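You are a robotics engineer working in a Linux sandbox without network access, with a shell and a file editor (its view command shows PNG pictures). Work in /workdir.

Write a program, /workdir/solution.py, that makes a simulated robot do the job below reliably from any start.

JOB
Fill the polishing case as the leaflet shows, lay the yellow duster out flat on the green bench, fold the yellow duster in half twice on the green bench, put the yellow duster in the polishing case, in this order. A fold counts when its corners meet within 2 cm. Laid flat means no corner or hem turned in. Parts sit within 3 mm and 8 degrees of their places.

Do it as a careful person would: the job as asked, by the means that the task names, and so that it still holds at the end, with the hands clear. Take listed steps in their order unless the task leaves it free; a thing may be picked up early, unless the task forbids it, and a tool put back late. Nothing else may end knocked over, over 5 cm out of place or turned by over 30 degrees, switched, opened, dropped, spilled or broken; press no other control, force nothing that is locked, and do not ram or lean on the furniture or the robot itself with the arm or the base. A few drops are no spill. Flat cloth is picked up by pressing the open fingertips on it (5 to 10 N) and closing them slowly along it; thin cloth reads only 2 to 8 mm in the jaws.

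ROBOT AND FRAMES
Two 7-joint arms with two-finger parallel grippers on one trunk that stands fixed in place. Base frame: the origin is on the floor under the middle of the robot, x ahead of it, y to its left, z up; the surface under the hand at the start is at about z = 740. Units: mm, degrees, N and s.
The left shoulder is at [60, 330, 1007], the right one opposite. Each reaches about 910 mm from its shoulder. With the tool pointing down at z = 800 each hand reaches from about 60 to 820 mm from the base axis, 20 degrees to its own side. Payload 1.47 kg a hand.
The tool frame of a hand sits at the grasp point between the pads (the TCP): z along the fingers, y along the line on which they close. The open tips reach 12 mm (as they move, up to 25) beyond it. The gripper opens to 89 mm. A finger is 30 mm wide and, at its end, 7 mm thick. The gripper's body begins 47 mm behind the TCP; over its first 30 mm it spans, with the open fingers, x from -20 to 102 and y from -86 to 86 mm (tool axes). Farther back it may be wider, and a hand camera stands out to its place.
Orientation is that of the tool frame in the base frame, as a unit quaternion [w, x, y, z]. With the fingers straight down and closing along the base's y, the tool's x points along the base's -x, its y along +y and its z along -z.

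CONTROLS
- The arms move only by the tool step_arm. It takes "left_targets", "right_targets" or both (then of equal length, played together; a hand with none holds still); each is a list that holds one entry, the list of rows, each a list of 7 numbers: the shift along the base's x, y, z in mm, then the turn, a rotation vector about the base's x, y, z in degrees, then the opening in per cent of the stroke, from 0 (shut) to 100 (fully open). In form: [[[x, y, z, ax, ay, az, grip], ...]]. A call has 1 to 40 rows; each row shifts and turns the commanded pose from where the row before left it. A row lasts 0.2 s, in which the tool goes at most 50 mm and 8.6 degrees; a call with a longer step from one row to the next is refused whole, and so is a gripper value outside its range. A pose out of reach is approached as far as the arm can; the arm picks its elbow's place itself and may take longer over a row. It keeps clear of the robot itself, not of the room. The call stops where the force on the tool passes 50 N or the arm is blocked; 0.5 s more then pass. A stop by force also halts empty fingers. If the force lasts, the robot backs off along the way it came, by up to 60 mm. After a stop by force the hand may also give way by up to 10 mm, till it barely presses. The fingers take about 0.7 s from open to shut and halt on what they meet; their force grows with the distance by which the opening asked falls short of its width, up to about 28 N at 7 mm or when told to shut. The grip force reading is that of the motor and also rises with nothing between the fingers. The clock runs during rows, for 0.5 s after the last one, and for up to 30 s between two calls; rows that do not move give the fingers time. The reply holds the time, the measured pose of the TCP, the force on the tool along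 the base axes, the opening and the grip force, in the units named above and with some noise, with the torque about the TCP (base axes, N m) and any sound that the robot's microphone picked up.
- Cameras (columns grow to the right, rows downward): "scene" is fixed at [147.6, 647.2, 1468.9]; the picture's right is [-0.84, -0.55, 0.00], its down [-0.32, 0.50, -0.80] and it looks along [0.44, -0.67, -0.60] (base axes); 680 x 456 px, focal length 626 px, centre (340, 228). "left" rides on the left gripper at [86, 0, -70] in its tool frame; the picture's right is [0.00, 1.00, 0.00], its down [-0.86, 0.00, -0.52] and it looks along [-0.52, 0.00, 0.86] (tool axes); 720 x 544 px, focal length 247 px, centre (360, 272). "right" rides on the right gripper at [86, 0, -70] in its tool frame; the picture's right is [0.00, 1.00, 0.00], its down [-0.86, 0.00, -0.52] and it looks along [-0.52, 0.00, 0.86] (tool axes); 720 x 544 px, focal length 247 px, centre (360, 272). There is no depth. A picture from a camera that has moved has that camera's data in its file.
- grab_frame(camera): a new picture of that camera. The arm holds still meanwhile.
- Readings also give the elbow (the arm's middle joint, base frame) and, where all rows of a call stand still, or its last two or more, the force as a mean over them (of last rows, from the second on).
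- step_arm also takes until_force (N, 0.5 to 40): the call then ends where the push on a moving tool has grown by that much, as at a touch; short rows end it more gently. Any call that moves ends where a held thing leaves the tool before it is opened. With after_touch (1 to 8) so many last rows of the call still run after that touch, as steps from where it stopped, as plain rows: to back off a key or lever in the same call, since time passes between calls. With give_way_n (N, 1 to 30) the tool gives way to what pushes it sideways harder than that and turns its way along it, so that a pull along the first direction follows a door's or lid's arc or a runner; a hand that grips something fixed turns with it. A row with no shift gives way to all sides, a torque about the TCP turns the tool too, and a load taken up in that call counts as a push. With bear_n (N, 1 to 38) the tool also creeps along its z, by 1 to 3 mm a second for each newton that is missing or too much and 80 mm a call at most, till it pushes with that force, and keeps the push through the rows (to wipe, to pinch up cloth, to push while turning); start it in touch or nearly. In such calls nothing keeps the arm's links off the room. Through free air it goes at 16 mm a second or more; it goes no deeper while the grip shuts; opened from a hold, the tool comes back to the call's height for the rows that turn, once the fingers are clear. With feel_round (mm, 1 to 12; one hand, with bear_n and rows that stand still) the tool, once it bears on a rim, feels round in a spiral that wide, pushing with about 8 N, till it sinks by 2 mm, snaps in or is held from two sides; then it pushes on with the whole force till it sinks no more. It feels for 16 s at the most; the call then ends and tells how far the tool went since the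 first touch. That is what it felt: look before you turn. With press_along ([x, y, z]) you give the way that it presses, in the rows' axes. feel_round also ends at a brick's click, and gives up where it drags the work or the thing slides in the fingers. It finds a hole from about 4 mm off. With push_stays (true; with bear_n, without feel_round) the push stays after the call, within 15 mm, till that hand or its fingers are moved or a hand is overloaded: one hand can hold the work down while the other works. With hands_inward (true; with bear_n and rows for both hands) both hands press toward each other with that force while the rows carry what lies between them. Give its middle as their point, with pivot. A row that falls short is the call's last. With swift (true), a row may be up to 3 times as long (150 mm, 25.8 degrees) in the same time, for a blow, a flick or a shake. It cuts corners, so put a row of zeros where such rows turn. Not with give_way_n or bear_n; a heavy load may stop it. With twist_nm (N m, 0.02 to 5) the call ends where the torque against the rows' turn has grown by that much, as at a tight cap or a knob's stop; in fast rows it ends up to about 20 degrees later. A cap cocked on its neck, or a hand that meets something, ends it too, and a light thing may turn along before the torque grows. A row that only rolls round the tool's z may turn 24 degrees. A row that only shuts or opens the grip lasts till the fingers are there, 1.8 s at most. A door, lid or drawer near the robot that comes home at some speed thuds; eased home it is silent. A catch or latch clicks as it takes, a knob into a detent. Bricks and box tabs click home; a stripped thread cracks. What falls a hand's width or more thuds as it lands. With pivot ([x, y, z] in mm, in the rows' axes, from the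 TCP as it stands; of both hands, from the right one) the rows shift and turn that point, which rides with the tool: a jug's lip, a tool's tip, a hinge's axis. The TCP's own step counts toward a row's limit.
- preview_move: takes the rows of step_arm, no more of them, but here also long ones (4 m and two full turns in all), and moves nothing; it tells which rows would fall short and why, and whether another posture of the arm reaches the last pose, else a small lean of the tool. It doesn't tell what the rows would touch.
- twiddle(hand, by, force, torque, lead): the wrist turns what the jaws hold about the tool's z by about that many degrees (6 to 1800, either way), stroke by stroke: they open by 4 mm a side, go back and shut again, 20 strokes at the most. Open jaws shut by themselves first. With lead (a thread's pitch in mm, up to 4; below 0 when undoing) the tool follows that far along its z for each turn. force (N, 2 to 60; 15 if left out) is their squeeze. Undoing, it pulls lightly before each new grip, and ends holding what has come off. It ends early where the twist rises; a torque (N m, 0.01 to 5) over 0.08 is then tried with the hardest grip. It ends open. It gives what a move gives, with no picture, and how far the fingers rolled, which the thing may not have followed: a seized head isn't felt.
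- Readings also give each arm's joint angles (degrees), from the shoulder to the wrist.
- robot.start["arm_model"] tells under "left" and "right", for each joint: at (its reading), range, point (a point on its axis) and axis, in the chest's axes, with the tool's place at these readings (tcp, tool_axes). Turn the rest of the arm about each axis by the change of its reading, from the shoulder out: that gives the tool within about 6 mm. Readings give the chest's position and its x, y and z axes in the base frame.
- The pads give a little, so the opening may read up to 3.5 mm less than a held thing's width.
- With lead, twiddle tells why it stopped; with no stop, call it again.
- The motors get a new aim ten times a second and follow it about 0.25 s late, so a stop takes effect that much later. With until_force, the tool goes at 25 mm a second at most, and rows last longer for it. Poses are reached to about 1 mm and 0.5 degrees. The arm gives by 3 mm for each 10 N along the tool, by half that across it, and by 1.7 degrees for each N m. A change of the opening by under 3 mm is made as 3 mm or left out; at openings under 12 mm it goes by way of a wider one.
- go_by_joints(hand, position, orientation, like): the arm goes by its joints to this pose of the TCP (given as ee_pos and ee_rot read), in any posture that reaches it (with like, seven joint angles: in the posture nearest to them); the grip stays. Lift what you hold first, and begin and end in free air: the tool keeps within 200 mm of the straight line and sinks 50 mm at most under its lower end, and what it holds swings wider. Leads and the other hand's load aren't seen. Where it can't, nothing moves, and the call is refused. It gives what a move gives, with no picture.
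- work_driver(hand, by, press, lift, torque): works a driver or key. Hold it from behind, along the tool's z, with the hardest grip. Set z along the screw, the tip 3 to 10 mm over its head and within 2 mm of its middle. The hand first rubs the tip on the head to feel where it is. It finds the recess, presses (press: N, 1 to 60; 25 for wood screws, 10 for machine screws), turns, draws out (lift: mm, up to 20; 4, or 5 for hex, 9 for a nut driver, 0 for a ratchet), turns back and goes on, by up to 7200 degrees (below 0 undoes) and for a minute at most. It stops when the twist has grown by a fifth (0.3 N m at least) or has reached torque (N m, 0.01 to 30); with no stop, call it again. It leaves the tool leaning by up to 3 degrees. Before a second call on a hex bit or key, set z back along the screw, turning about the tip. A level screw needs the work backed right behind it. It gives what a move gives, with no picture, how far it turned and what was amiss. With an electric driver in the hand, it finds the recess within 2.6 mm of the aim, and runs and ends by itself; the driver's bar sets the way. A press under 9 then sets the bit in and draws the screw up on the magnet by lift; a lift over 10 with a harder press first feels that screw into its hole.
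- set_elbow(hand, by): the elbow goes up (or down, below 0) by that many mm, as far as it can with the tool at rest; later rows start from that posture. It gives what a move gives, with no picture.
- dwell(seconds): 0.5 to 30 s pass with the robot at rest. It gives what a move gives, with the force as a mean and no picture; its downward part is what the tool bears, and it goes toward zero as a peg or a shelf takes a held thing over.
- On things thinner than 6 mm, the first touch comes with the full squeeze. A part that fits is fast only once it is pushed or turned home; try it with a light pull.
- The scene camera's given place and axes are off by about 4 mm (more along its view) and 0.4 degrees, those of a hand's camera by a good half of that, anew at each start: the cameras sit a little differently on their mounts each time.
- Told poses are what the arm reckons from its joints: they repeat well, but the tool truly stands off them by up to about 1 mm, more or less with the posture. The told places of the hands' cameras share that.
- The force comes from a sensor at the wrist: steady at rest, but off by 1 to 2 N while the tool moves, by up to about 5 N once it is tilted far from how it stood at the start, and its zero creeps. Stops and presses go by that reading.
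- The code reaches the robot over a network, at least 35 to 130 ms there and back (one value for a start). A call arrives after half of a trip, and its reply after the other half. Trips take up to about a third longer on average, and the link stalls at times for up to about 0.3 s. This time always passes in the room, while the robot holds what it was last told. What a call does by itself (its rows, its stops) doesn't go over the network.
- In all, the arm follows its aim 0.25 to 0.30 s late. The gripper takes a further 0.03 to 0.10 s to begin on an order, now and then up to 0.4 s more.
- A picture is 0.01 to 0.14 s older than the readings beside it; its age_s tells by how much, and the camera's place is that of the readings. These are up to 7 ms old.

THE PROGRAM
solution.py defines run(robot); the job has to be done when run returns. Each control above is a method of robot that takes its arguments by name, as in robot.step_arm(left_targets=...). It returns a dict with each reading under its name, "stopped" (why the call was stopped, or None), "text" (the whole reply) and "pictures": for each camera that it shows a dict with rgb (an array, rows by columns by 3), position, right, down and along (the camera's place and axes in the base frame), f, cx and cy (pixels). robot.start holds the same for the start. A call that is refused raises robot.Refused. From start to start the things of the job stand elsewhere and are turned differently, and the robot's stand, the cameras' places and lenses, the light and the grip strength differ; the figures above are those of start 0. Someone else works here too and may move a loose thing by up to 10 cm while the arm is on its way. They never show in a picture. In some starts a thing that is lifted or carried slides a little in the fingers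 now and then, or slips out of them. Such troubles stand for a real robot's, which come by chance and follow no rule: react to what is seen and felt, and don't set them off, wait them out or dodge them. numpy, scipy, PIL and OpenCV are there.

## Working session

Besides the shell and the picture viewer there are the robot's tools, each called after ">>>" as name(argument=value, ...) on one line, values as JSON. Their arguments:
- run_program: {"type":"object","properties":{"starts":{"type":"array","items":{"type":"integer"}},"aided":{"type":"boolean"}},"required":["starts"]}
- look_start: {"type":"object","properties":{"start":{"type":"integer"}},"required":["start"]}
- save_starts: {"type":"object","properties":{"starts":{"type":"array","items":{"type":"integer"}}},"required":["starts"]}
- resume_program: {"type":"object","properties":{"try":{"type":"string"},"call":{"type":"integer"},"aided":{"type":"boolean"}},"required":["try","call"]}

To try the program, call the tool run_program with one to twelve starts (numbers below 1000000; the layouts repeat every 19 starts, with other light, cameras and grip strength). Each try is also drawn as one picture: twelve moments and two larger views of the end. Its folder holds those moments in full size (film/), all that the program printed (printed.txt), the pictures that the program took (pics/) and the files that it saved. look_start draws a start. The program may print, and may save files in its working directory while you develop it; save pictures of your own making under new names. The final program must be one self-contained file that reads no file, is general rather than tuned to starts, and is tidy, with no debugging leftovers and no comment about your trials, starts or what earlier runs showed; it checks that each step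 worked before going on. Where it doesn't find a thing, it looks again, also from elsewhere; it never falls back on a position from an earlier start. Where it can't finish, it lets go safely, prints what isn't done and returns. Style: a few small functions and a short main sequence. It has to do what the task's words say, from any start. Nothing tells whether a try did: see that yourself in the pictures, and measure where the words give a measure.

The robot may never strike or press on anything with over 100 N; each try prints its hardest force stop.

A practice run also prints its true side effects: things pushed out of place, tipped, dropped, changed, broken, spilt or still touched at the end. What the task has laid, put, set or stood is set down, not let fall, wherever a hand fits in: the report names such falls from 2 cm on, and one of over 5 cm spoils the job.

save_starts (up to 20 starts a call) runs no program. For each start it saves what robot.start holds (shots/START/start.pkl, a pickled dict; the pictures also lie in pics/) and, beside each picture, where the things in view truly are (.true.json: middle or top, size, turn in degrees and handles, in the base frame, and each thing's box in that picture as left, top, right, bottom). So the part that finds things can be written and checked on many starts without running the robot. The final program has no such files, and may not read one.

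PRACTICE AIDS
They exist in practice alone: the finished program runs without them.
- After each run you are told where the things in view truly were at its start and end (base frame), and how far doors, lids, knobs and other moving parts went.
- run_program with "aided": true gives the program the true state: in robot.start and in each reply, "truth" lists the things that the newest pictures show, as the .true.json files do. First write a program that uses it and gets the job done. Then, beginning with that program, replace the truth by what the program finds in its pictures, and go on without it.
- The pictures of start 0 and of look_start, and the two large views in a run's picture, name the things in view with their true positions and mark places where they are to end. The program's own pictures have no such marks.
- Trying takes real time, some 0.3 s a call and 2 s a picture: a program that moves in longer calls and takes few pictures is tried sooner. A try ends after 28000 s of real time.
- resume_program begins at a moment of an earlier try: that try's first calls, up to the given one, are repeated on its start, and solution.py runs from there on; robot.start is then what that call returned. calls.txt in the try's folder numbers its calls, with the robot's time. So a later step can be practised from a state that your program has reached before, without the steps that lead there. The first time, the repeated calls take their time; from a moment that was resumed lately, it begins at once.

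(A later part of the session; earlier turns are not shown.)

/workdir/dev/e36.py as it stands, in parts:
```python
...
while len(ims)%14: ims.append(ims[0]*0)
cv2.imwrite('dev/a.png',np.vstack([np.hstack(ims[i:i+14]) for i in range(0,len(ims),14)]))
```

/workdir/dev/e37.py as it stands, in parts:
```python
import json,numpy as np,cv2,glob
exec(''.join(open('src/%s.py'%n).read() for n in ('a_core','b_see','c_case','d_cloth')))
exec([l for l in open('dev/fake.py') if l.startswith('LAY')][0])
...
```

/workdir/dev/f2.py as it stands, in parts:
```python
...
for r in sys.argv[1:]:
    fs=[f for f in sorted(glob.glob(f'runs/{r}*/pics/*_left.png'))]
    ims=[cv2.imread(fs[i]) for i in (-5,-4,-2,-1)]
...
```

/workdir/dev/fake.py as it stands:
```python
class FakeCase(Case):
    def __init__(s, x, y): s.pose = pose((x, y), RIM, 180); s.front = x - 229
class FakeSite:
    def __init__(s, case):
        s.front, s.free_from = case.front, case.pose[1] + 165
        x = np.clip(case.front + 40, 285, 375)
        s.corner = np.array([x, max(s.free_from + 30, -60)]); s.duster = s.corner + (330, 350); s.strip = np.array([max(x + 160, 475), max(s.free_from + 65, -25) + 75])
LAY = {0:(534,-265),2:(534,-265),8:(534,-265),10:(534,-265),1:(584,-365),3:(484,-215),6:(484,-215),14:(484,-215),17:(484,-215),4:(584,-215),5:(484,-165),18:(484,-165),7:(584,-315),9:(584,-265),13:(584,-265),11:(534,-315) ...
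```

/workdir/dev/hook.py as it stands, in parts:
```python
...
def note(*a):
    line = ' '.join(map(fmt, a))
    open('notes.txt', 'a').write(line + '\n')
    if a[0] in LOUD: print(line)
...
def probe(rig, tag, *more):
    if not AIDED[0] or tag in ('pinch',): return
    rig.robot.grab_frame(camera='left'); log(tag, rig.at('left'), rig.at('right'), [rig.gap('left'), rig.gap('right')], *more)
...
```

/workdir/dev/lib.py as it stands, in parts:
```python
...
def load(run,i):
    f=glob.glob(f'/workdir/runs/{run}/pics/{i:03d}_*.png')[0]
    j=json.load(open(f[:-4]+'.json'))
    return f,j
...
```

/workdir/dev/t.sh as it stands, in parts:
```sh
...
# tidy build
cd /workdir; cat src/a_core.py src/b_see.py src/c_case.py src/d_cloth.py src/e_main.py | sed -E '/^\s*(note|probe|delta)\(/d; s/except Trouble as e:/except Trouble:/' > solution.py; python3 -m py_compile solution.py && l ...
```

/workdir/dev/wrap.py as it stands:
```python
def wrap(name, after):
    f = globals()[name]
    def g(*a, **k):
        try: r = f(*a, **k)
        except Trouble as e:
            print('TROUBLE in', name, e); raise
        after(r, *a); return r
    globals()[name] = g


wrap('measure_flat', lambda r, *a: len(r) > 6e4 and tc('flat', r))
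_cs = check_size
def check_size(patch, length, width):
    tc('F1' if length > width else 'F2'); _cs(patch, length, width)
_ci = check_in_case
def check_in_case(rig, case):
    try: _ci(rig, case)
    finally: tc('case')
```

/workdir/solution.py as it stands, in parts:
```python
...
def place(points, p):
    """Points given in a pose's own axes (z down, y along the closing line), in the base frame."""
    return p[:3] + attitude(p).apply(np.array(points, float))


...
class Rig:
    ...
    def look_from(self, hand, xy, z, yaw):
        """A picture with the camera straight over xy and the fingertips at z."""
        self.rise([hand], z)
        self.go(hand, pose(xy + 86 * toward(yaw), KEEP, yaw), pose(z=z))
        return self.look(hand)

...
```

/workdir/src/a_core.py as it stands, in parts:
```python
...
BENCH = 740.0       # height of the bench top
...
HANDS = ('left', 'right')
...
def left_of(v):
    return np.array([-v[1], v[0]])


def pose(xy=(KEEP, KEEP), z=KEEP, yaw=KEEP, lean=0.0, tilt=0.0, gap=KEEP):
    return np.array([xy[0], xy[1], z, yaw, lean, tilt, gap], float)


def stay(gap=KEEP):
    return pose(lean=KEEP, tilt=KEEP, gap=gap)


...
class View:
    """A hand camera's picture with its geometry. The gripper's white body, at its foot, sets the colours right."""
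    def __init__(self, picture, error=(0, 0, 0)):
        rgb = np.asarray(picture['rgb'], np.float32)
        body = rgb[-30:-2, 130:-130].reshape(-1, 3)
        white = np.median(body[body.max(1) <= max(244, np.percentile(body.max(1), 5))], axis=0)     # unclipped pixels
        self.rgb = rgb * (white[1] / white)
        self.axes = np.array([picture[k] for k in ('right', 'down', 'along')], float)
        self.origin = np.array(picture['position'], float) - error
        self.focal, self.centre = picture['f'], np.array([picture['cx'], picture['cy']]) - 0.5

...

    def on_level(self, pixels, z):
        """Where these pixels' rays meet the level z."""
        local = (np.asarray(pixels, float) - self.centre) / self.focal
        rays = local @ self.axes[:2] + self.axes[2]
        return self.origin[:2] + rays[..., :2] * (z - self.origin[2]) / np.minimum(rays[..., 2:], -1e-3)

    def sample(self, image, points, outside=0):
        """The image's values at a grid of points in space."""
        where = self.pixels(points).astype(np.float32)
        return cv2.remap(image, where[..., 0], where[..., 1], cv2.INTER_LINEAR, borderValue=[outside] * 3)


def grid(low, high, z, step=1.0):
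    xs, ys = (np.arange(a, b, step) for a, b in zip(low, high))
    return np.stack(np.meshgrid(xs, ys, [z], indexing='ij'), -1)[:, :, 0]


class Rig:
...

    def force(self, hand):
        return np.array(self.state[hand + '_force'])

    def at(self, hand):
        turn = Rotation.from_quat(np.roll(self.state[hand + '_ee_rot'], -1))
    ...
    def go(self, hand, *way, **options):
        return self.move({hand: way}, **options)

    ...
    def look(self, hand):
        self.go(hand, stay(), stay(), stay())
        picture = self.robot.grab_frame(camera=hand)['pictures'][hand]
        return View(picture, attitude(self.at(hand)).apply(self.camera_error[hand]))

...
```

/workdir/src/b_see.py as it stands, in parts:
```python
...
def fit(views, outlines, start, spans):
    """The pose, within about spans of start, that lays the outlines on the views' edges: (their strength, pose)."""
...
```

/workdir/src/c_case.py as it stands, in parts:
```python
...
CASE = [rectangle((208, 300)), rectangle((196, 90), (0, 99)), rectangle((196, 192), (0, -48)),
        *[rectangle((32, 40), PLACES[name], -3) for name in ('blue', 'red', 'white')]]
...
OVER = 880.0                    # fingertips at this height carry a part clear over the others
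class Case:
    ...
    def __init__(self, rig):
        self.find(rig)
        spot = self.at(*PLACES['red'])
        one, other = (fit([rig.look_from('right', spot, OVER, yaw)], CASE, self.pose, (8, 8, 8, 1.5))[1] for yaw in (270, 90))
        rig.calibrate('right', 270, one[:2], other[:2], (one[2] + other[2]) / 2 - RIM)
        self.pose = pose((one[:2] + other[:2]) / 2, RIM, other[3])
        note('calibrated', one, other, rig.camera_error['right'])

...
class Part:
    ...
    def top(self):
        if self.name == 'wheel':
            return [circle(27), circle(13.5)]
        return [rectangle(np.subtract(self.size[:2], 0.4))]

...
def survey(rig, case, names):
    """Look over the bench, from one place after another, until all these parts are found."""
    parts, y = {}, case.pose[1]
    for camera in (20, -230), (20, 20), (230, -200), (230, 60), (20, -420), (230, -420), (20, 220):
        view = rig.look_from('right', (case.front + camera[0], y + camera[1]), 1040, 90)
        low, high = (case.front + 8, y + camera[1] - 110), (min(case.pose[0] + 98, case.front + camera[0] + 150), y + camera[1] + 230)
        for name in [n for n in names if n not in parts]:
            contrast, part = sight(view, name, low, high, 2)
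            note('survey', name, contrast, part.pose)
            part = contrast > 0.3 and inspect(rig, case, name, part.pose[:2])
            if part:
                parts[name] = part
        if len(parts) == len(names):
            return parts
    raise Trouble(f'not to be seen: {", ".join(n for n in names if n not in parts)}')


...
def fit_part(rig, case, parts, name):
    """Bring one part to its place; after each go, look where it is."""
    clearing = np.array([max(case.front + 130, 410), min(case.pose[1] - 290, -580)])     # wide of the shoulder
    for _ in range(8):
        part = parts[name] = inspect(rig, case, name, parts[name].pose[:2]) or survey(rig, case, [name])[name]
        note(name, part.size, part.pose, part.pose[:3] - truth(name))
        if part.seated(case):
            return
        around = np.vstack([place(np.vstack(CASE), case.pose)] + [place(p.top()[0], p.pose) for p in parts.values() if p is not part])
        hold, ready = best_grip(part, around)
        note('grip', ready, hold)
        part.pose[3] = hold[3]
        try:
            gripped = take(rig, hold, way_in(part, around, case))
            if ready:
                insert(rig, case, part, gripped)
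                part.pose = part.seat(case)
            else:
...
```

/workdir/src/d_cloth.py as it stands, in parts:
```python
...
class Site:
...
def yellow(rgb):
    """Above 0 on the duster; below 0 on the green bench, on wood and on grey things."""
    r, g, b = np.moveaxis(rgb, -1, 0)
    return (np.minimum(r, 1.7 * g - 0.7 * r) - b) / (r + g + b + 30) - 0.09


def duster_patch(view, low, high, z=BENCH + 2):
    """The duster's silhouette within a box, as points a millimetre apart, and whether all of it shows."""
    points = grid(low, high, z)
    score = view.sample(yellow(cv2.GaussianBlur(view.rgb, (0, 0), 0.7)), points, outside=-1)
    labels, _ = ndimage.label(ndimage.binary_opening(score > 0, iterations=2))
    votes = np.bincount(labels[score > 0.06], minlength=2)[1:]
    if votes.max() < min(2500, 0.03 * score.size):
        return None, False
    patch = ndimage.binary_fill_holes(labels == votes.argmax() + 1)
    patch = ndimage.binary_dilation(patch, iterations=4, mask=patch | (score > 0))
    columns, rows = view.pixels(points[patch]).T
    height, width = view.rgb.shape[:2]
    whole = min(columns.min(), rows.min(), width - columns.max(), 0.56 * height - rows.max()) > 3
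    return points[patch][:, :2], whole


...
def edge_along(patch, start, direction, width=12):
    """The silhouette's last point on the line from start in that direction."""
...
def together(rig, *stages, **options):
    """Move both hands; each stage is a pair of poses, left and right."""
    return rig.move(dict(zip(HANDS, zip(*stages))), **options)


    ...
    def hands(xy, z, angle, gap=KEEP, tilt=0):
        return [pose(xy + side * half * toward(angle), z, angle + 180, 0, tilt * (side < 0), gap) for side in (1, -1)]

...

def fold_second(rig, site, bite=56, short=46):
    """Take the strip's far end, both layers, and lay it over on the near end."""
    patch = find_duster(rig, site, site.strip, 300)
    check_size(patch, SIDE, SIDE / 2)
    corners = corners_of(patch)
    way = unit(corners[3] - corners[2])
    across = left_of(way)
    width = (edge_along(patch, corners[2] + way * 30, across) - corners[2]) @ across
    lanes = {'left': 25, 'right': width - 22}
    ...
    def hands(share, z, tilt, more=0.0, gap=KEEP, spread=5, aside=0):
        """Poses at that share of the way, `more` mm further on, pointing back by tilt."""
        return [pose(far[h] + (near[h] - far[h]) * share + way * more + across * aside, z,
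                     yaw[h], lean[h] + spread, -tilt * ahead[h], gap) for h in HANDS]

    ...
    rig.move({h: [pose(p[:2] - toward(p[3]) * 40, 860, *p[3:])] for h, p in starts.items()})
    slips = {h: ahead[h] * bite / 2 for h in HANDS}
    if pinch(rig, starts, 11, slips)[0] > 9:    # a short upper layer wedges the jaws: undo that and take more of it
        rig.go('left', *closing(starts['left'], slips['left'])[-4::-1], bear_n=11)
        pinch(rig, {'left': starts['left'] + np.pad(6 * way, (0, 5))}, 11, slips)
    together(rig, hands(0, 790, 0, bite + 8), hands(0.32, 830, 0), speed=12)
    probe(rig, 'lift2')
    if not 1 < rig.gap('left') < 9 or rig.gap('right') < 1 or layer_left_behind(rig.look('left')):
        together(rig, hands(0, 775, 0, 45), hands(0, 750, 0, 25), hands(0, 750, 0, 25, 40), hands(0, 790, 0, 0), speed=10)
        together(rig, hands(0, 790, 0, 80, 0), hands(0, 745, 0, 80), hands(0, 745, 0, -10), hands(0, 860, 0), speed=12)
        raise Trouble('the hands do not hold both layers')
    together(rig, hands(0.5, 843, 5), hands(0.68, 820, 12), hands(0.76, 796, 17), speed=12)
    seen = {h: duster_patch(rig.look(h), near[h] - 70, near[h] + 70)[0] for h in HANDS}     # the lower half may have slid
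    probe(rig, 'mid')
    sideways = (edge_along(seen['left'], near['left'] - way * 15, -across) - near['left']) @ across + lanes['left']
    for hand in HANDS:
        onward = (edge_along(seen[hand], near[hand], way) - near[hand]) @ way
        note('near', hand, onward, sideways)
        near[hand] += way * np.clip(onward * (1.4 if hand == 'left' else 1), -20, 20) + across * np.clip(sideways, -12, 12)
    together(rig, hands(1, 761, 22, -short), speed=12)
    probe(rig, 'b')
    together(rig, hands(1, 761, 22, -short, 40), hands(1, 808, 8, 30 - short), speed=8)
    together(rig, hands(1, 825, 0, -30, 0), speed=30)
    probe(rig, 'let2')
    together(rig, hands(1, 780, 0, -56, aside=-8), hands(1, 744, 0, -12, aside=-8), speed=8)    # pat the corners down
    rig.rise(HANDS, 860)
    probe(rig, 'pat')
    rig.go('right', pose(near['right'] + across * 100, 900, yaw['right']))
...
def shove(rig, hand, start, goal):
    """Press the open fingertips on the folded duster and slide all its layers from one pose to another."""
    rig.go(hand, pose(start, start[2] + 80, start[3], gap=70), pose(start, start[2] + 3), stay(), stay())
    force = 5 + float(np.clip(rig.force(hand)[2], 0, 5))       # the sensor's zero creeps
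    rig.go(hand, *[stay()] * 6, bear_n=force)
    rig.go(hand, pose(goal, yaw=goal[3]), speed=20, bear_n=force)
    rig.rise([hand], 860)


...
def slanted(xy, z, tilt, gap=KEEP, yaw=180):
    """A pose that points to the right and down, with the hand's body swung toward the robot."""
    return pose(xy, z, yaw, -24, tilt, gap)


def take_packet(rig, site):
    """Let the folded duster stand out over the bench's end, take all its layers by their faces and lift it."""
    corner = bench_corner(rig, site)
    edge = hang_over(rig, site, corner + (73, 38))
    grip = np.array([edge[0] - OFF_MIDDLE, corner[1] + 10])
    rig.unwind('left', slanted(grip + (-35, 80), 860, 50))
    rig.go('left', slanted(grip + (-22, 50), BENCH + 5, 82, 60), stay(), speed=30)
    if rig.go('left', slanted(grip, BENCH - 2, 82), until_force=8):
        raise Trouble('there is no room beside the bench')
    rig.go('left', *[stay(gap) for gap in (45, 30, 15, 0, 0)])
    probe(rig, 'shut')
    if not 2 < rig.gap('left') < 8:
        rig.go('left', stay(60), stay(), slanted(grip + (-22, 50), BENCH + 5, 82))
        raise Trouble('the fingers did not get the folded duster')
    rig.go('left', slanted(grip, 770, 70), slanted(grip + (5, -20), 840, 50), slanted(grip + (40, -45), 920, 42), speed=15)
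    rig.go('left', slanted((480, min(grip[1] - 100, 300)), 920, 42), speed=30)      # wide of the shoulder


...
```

```bash
cd /workdir; cat > dev/e40.py <<'EOF'
import json,numpy as np,cv2
src=''.join(open('src/%s.py'%n).read() for n in ('a_core','b_see','c_case','d_cloth'))
exec(src)
def V(f):
    j=json.load(open(f.replace('.png','.json'))); j['rgb']=cv2.imread(f)[...,::-1]
    return View(j)
Pr={}
for l in open('runs/206_start331/probes.txt'):
    p=json.loads(l)
    if p[0] not in Pr: Pr[p[0]]=p
near=np.array(Pr['b0'][9]); print(Pr['b0'][5:])
w=V('runs/206_start331/pics/352_right.png'); pts=grid(near-70,near+70,BENCH+2)
score = w.sample(yellow(cv2.GaussianBlur(w.rgb, (0, 0), 0.7)), pts, outside=-1)
print((score>0).sum(),(score>0.06).sum())
p,_=duster_patch(w,near-70,near+70); print(None if p is None else (len(p),p.min(0),p.max(0)))
out=[w.sample(w.rgb,pts),np.dstack([(score>0)*128+(score>0.06)*127]*3)]
a=cv2.resize(np.hstack(out).clip(0,255).astype(np.uint8)[...,::-1],None,fx=2.6,fy=2.6)
b=cv2.resize(cv2.imread('runs/206_start331/pics/352_right.png'),(480,a.shape[0]))
cv2.imwrite('dev/a.png',np.hstack([a,b]))
EOF
python3 dev/e40.py
```

```text
[[[386.9, -63.4], [678.9, -33.4], [640.9, 116.6], [344.9, 82.6]], [653.3, 92.9], [349.0, 57.9], [675.4, -13.7], [366.0, -49.2]]
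4596 3533
(3052, array([359. , -23.2]), array([435. ,  19.8]))
```

View /workdir/dev/a.png

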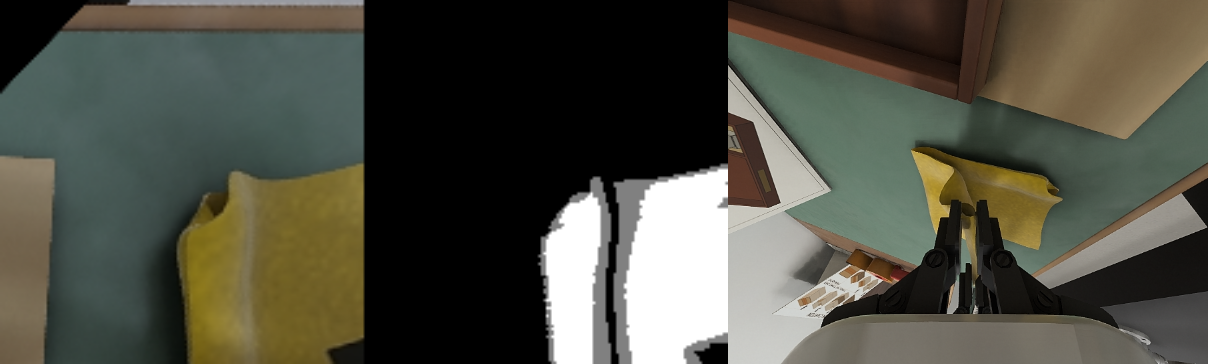

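```bash
cd /workdir; cp -r src dev/src_w11; python3 - <<'EOF'
p='src/d_cloth.py'; s=open(p).read()
s=s.replace("""    labels, _ = ndimage.label(ndimage.binary_opening(score > 0, iterations=2))
""","""    mask = ndimage.binary_opening(score > 0, iterations=2)
    labels, _ = ndimage.label(mask | ndimage.binary_closing(mask, iterations=4))    # bridges the sheen on a ridge
""")
s=s.replace("""    force = 5 + float(np.clip(rig.force(hand)[2], 0, 5))       # the sensor's zero creeps
    rig.go(hand, *[stay()] * 6, bear_n=force)
    rig.go(hand, pose(goal, yaw=goal[3]), speed=20, bear_n=force)
""","""    rig.go(hand, *[stay()] * 6, bear_n=5.5)
    rig.go(hand, pose(goal, yaw=goal[3]), speed=20, bear_n=5.5)
""")
open(p,'w').write(s)
EOF
grep -n "rig.force\|\.force(" src/*.py dev/hook.py dev/wrap.py dev/fake.py dev/x_full.py
cat > dev/e41.py <<'EOF'
import json,numpy as np,cv2,glob,sys
N={};O={}
exec(''.join(open('src/%s.py'%n).read() for n in ('a_core','b_see','c_case','d_cloth')),N)
exec(''.join(open('dev/src_w11/%s.py'%n).read() for n in ('a_core','b_see','c_case','d_cloth')),O)
n=0
for d in sorted(glob.glob('runs/20[56]_*')):
    for f in sorted(glob.glob(d+'/pics/*_left.png')):
        j=json.load(open(f.replace('.png','.json'))); 
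        if j['position'][2]<1000: continue
        j['rgb']=cv2.imread(f)[...,::-1]; v=N['View'](j)
        a,_=N['duster_patch'](v,(220,-110),(1000,560)); b,_=O['duster_patch'](v,(220,-110),(1000,560))
        n+=1
        if (a is None)!=(b is None): print(f,'none'); continue
        if a is None: continue
        if abs(len(a)-len(b))>250 or np.abs(a.min(0)-b.min(0)).max()>1 or np.abs(a.max(0)-b.max(0)).max()>1: print(f,len(a),len(b),a.min(0)-b.min(0),a.max(0)-b.max(0))
print(n)
EOF
time python3 dev/e41.py; python3 dev/e40.py; python3 dev/e35.py 206 | cut -c1-260
```

```text
388
[[[386.9, -63.4], [678.9, -33.4], [640.9, 116.6], [344.9, 82.6]], [653.3, 92.9], [349.0, 57.9], [675.4, -13.7], [366.0, -49.2]]
4596 3533
(4809, array([359. , -52.2]), array([435. ,  19.8]))
332 T1-B1 -6,7 T2-B2 -8,5 B2-far 1,20 | held 1,18,-4 2,22,4 g 4,4 | T1 mid 8,-4 seen 8,-3,15 end 6,-7 | b 48,-1,20 let -8,-2,3 pat -11,-4
      near-T1 1,-26 far-B2 -1,-20 hand-T1 50,-25,20 B2-hand 3,18,-3 T2-hand 0,23,4 final B2,T2-hand -58,14 -59,16 R-L 13,-109,0 T1 b 8,-4 T1-B1 -7,6
333 T1-B1 -5,8 T2-B2 -5,3 B2-far -2,21 | held 2,21,-2 2,24,3 g 5,12 | T1 mid 2,-1 seen 3,-2,8 end 1,0 | b 48,-1,20 let 3,-3,2 pat 2,-3
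      near-T1 0,-26 far-B2 2,-21 hand-T1 49,-26,19 B2-hand 2,20,-2 T2-hand 1,23,3 final B2,T2-hand -43,19 -47,21 R-L 12,-107,0 T1 b 2,-1 T1-B1 -6,7
334 T1-B1 -8,5 T2-B2 -7,2 B2-far -1,24 | held 1,23,-5 2,25,1 g 6,4 | T1 mid 5,3 seen 5,1,19 end -1,6 | b 52,3,20 let 12,3,12 pat 9,5
      near-T1 1,-25 far-B2 1,-24 hand-T1 55,-23,21 B2-hand 3,24,-4 T2-hand 2,25,2 final B2,T2-hand -40,30 -45,32 R-L 16,-103,0 T1 b 0,-1 T1-B1 -9,8
335 T1-B1 -8,10 T2-B2 -7,5 B2-far 0,21 | held 0,19,-5 1,22,2 g 5,2 | T1 mid -6,-3 seen -7,-4,0 end -7,-2 | b 40,-4,20 let -12,-4,5 pat -13,-3
      near-T1 0,-26 far-B2 0,-21 hand-T1 43,-27,20 B2-hand 2,18,-3 T2-hand 0,22,3 final B2,T2-hand -50,18 -55,27 R-L 13,-107,0 T1 b -6,-3 T1-B1 -8,7
336 T1-B1 -5,6 T2-B2 -6,3 B2-far 2,26 | held 2,25,-4 2,27,2 g 6,12 | T1 mid -8,1 seen -7,1,5 end -12,5 | b 46,1,20 let 6,-3,13 pat 1,-3
      near-T1 2,-28 far-B2 -2,-26 hand-T1 48,-28,20 B2-hand 3,25,-3 T2-hand 1,27,3 final B2,T2-hand -43,23 -48,27 R-L 19,-103,0 T1 b -10,1 T1-B1 -6,10
337 T1-B1 -9,5 T2-B2 -10,3 B2-far 1,25 | held -1,25,-6 9,24,15 g 8,4 | T1 mid 5,2 seen 5,2,20 end 1,9 | b 48,0,26 let 21,-2,22 pat 6,1
      near-T1 2,-26 far-B2 -1,-25 hand-T1 52,-26,20 B2-hand 2,24,-8 T2-hand 2,22,18 final B2,T2-hand -40,29 -47,30 R-L 19,-102,0 T1 b 3,2 T1-B1 -11,10
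338 T1-B1 -10,5 T2-B2 -8,7 B2-far 0,19 | held 1,17,-2 2,23,2 g 4,11 | T1 mid -5,-3 seen -5,-4,1 end -7,-3 | b 43,-3,20 let 1,-1,8 pat 0,-1
      near-T1 3,-26 far-B2 0,-19 hand-T1 46,-25,20 B2-hand 2,17,-2 T2-hand 1,24,3 final B2,T2-hand -41,22 -46,25 R-L 17,-108,0 T1 b -5,-4 T1-B1 -10,4
339 T1-B1 -9,6 T2-B2 -10,4 B2-far -3,23 | held 1,21,-5 1,8,19 g 4,12 | T1 mid -5,-2 seen -3,-2,-2 end -8,-1 | b 41,-10,27 let 7,-9,22 pat 0,-7
      near-T1 1,-27 far-B2 3,-23 hand-T1 49,-27,20 B2-hand 3,21,-4 T2-hand -7,8,18 final B2,T2-hand -43,18 -49,19 R-L 14,-104,1 T1 b -6,-1 T1-B1 -10,5
340 T1-B1 -9,5 T2-B2 -8,1 B2-far 0,25 | held 2,26,-3 2,25,2 g 4,4 | T1 mid 9,6 seen 10,9,7 end 7,7 | b 51,3,20 let 5,1,4 pat 4,1
      near-T1 3,-27 far-B2 0,-25 hand-T1 54,-24,20 B2-hand 3,25,-2 T2-hand 1,25,3 final B2,T2-hand -45,24 -49,24 R-L 4,-105,1 T1 b 9,5 T1-B1 -10,5
341 T1-B1 -5,9 T2-B2 -5,1 B2-far 0,26 | held 2,23,-2 3,24,2 g 5,2 | T1 mid -5,0 seen -4,0,3 end -4,7 | b 47,3,20 let 12,-5,16 pat 4,0
      near-T1 3,-25 far-B2 0,-26 hand-T1 48,-24,20 B2-hand 2,23,-2 T2-hand 1,24,2 final B2,T2-hand -40,25 -43,28 R-L 15,-104,-1 T1 b -5,-1 T1-B1 -4,12
342 T1-B1 -4,6 T2-B2 -5,3 B2-far 0,23 | held 1,21,-5 2,24,0 g 6,5 | T1 mid -3,2 seen -2,3,-1 end -7,3 | b 50,-2,18 let 5,-1,2 pat 5,-1
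      near-T1 2,-27 far-B2 0,-23 hand-T1 50,-27,19 B2-hand 4,21,-4 T2-hand 1,24,2 final B2,T2-hand -41,23 -47,24 R-L 9,-107,0 T1 b -5,3 T1-B1 -5,7
real	1m9.596s
user	1m34.138s
sys	0m5.124s
```

```bash
cd /workdir; python3 - <<'EOF'
p='src/d_cloth.py'; s=open(p).read()
a=s.index("    seen = {h: duster_patch(rig.look(h), near[h] - 70"); b=s.index("    together(rig, hands(1, 761, 22, -short), speed=12)")
s=s[:a]+"""    probe(rig, 'mid')
    near.update(follow_near_end(rig, near, way, lanes['left'] - 3))
"""+s[b:]
s=s.replace('''def fold_second(''','''def follow_near_end(rig, near, way, margin):
    """The hands' goals on the strip's near end, seen anew: the lower half slides as the upper one is drawn over it."""
    across, gain = left_of(way), {'left': 1.3, 'right': 1.0}
    seen = {h: duster_patch(rig.look(h), near[h] - 70, near[h] + 70)[0] for h in HANDS}
    try:
        sideways = (edge_along(seen['left'], near['left'] - way * 15, -across) - near['left']) @ across + margin
        onward = {h: (edge_along(seen[h], near[h], way) - near[h]) @ way * gain[h] for h in HANDS}
    except Trouble:
        note('near end not seen')
        return near
    note('near', onward['left'], sideways, onward['right'])
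    return {h: near[h] + way * np.clip(onward[h], -20, 20) + across * np.clip(sideways, -12, 12) for h in HANDS}


def fold_second(''')
open(p,'w').write(s)
p='src/a_core.py'; s=open(p).read()
s=s.replace("""    def force(self, hand):
        return np.array(self.state[hand + '_force'])

""","")
s=s.rstrip('\n')+'\n\n'
open(p,'w').write(s)
EOF
grep -n "force(" dev/hook.py dev/wrap.py dev/fake.py dev/x_full.py; dev/t.sh; awk 'length>120{print FILENAME": "FNR": "length}' solution.py; python3 -m pyflakes solution.py 2>&1 | head; grep -n -B3 -A1 "^# -----" solution.py | head -60; ls dev/*.py | tr '\n' ' '
```

```text
runs/206_start342
solution.py: 333: 126
solution.py: 426: 134
solution.py: 519: 134
solution.py: 778: 122
solution.py: 849: 123
python3.13: No module named pyflakes
23-    """A step did not come out as it should."""
24-
25-
26:# ---------------------------------------------------------------- geometry
27-
--
84-    return stop + (yaw - stop) % 360
85-
86-
87:# ---------------------------------------------------------------- robot
88-
--
230-    rig.unwind(hand, REST[hand])
231-
232-
233:# ---------------------------------------------------------------- seeing
234-
--
312-    best = min(fits, key=lambda f: f.fun)
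313-    return -best.fun / len(views), start + best.x @ moves
314-
315:# ---------------------------------------------------------------- the case and its parts
316-
--
543-    for name in [*PLACES] * 2:      # the second round finds what a later part has disturbed
544-        fit_part(rig, case, parts, name)
545-
546:# ---------------------------------------------------------------- the duster
547-
--
877-    raise Trouble('the duster does not lie within the case')
878-
879-
880:# ---------------------------------------------------------------- the job
881-
dev/at.py dev/base.py dev/cl.py dev/data.py dev/e1.py dev/e10.py dev/e11.py dev/e12.py dev/e13.py dev/e14.py dev/e15.py dev/e16.py dev/e17.py dev/e18.py dev/e19.py dev/e2.py dev/e20.py dev/e21.py dev/e22.py dev/e23.py dev/e24.py dev/e25.py dev/e26.py dev/e27.py dev/e28.py dev/e29.py dev/e3.py dev/e30.py dev/e31.py dev/e32.py dev/e33.py dev/e34.py dev/e35.py dev/e36.py dev/e37.py dev/e4.py dev/e40.py dev/e41.py dev/e5.py dev/e6.py dev/e7.py dev/e8.py dev/e9.py dev/ex.py dev/f2.py dev/fake.py dev/fold2_edge.py dev/fold2_mid.py dev/hook.py dev/lib.py dev/lp.py dev/lr.py dev/m1.py dev/m2.py dev/m3.py dev/m4.py dev/m5.py dev/mont.py dev/montage.py dev/pm.py dev/rect.py dev/rp.py dev/side.py dev/st.py dev/strip.py dev/tidy_v1.py dev/tr_E0.py dev/tr_Y.py dev/tr_Yp.py dev/truths.py dev/w.py dev/wrap.py dev/x.py dev/x_2.py dev/x_3.py dev/x_4.py dev/x_5.py dev/x_P.py dev/x_c.py dev/x_fold1.py dev/x_full.py dev/x_j.py dev/x_n.py dev/x_p.py dev/x_t.py dev/x_u.py dev/x_u_.py dev/x_w.py 
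```

```bash
cd /workdir; python3 - <<'EOF'
def sub(p,a,b):
    s=open(p).read(); assert s.count(a)==1,(p,a); open(p,'w').write(s.replace(a,b))
sub('src/c_case.py',"""        one, other = (fit([rig.look_from('right', spot, OVER, yaw)], CASE, self.pose, (8, 8, 8, 1.5))[1] for yaw in (270, 90))
""","""        views = [rig.look_from('right', spot, OVER, yaw) for yaw in (270, 90)]
        one, other = (fit([view], CASE, self.pose, (8, 8, 8, 1.5))[1] for view in views)
""")
sub('src/c_case.py',"""    for camera in (20, -230), (20, 20), (230, -200), (230, 60), (20, -420), (230, -420), (20, 220):
        view = rig.look_from('right', (case.front + camera[0], y + camera[1]), 1040, 90)
        low, high = (case.front + 8, y + camera[1] - 110), (min(case.pose[0] + 98, case.front + camera[0] + 150), y + camera[1] + 230)
""","""    for spot in (20, -230), (20, 20), (230, -200), (230, 60), (20, -420), (230, -420), (20, 220):
        x, y = np.add(spot, (case.front, case.pose[1]))
        view = rig.look_from('right', np.array([x, y]), 1040, 90)
        low, high = (case.front + 8, y - 110), (min(case.pose[0] + 98, x + 150), y + 230)
""")
sub('src/c_case.py',"    parts, y = {}, case.pose[1]\n","    parts = {}\n")
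sub('src/c_case.py',"""        around = np.vstack([place(np.vstack(CASE), case.pose)] + [place(p.top()[0], p.pose) for p in parts.values() if p is not part])
""","""        others = [place(p.top()[0], p.pose) for p in parts.values() if p is not part]
        around = np.vstack([place(np.vstack(CASE), case.pose), *others])
""")
sub('src/d_cloth.py',"""        together(rig, hands(0, 775, 0, 45), hands(0, 750, 0, 25), hands(0, 750, 0, 25, 40), hands(0, 790, 0, 0), speed=10)
        together(rig, hands(0, 790, 0, 80, 0), hands(0, 745, 0, 80), hands(0, 745, 0, -10), hands(0, 860, 0), speed=12)
""","""        lay_back = hands(0, 775, 0, 45), hands(0, 750, 0, 25), hands(0, 750, 0, 25, 40), hands(0, 790, 0, 0)
        smooth = hands(0, 790, 0, 80, 0), hands(0, 745, 0, 80), hands(0, 745, 0, -10), hands(0, 860, 0)
        together(rig, *lay_back, speed=10)
        together(rig, *smooth, speed=12)
""")
sub('src/d_cloth.py',"""    rig.go('left', slanted(grip, 770, 70), slanted(grip + (5, -20), 840, 50), slanted(grip + (40, -45), 920, 42), speed=15)
""","""    lift = slanted(grip, 770, 70), slanted(grip + (5, -20), 840, 50), slanted(grip + (40, -45), 920, 42)
    rig.go('left', *lift, speed=15)
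""")
for p in ('src/b_see.py','src/c_case.py'):
    s=open(p).read(); open(p,'w').write(s.rstrip('\n')+'\n\n')
EOF
dev/t.sh; awk 'length>120{print FILENAME": "FNR": "length}' solution.py; grep -n -B3 -A1 "^# -----" solution.py | grep -c "^[0-9]*-$"; python3 - <<'EOF'
import ast,re
s=open('/workdir/solution.py').read(); t=ast.parse(s)
names=[n.name for n in ast.walk(t) if isinstance(n,(ast.FunctionDef,ast.ClassDef))]+[x.id for n in t.body if isinstance(n,ast.Assign) for tt in n.targets for x in ast.walk(tt) if isinstance(x,ast.Name)]
print([n for n in names if len(re.findall(r'\b'+n+r'\b',s))<2])
import builtins
defined=set(names)|set(dir(builtins))|{'np','cv2','ndimage','optimize','Rotation','itertools'}
for f in ast.walk(t):
    if isinstance(f,ast.Name) and isinstance(f.ctx,ast.Store): defined.add(f.id)
    if isinstance(f,ast.arg): defined.add(f.arg)
    if isinstance(f,ast.ExceptHandler) and f.name: defined.add(f.name)
print({f.id for f in ast.walk(t) if isinstance(f,ast.Name) and f.id not in defined})
EOF
wc -l solution.py
```

```text
runs/206_start342
18
['on_level']
set()
938 solution.py
```

```bash
cd /workdir; grep -ln on_level dev/hook.py dev/wrap.py dev/fake.py dev/x_full.py; python3 - <<'EOF'
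p='src/a_core.py'; s=open(p).read()
a=s.index("    def on_level"); b=s.index("    def sample")
open(p,'w').write(s[:a]+s[b:])
EOF
dev/t.sh; sed -n '/^def follow_near_end/,/^def bench_corner/p' solution.py; cp solution.py dev/final_a.py
```

```text
runs/206_start342
def follow_near_end(rig, near, way, margin):
    """The hands' goals on the strip's near end, seen anew: the lower half slides as the upper one is drawn over it."""
    across, gain = left_of(way), {'left': 1.3, 'right': 1.0}
    seen = {h: duster_patch(rig.look(h), near[h] - 70, near[h] + 70)[0] for h in HANDS}
    try:
        sideways = (edge_along(seen['left'], near['left'] - way * 15, -across) - near['left']) @ across + margin
        onward = {h: (edge_along(seen[h], near[h], way) - near[h]) @ way * gain[h] for h in HANDS}
    except Trouble:
        return near
    return {h: near[h] + way * np.clip(onward[h], -20, 20) + across * np.clip(sideways, -12, 12) for h in HANDS}


def fold_second(rig, site, bite=56, short=46):
    """Take the strip's far end, both layers, and lay it over on the near end."""
    patch = find_duster(rig, site, site.strip, 300)
    check_size(patch, SIDE, SIDE / 2)
    corners = corners_of(patch)
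    way = unit(corners[3] - corners[2])
    across = left_of(way)
    width = (edge_along(patch, corners[2] + way * 30, across) - corners[2]) @ across
    lanes = {'left': 25, 'right': width - 22}
    far = {h: edge_along(patch, corners[2] + across * lanes[h], -way, 15) for h in HANDS}
    near = {h: edge_along(patch, corners[3] + across * lanes[h], way) for h in HANDS}
    yaw = {'left': heading(across), 'right': heading(-across)}
    lean, ahead = {'left': 0, 'right': 10}, {'left': -1, 'right': 1}

    def hands(share, z, tilt, more=0.0, gap=KEEP, spread=5, aside=0):
        """Poses at that share of the way, `more` mm further on, pointing back by tilt."""
        return [pose(far[h] + (near[h] - far[h]) * share + way * more + across * aside, z,
                     yaw[h], lean[h] + spread, -tilt * ahead[h], gap) for h in HANDS]

    starts = dict(zip(HANDS, hands(0, BENCH, 0, bite / 2 - 3, bite, 0)))
    starts['left'][5] = -1.9
    for hand, p in starts.items():
        rig.unwind(hand, pose(p[:2] - toward(p[3]) * 100, 940, p[3]))
    rig.move({h: [pose(p[:2] - toward(p[3]) * 40, 860, *p[3:])] for h, p in starts.items()})
    slips = {h: ahead[h] * bite / 2 for h in HANDS}
    if pinch(rig, starts, 11, slips)[0] > 9:    # a short upper layer wedges the jaws: undo that and take more of it
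        rig.go('left', *closing(starts['left'], slips['left'])[-4::-1], bear_n=11)
        pinch(rig, {'left': starts['left'] + np.pad(6 * way, (0, 5))}, 11, slips)
    together(rig, hands(0, 790, 0, bite + 8), hands(0.32, 830, 0), speed=12)
    if not 1 < rig.gap('left') < 9 or rig.gap('right') < 1 or layer_left_behind(rig.look('left')):
        lay_back = hands(0, 775, 0, 45), hands(0, 750, 0, 25), hands(0, 750, 0, 25, 40), hands(0, 790, 0, 0)
        smooth = hands(0, 790, 0, 80, 0), hands(0, 745, 0, 80), hands(0, 745, 0, -10), hands(0, 860, 0)
        together(rig, *lay_back, speed=10)
        together(rig, *smooth, speed=12)
        raise Trouble('the hands do not hold both layers')
    together(rig, hands(0.5, 843, 5), hands(0.68, 820, 12), hands(0.76, 796, 17), speed=12)
    near.update(follow_near_end(rig, near, way, lanes['left'] - 3))
    together(rig, hands(1, 761, 22, -short), speed=12)
    together(rig, hands(1, 761, 22, -short, 40), hands(1, 808, 8, 30 - short), speed=8)
    together(rig, hands(1, 825, 0, -30, 0), speed=30)
    together(rig, hands(1, 780, 0, -56, aside=-8), hands(1, 744, 0, -12, aside=-8), speed=8)    # pat the corners down
    rig.rise(HANDS, 860)
    rig.go('right', pose(near['right'] + across * 100, 900, yaw['right']))
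    park(rig, 'right')
    park(rig, 'left')


def bench_corner(rig, site):
```

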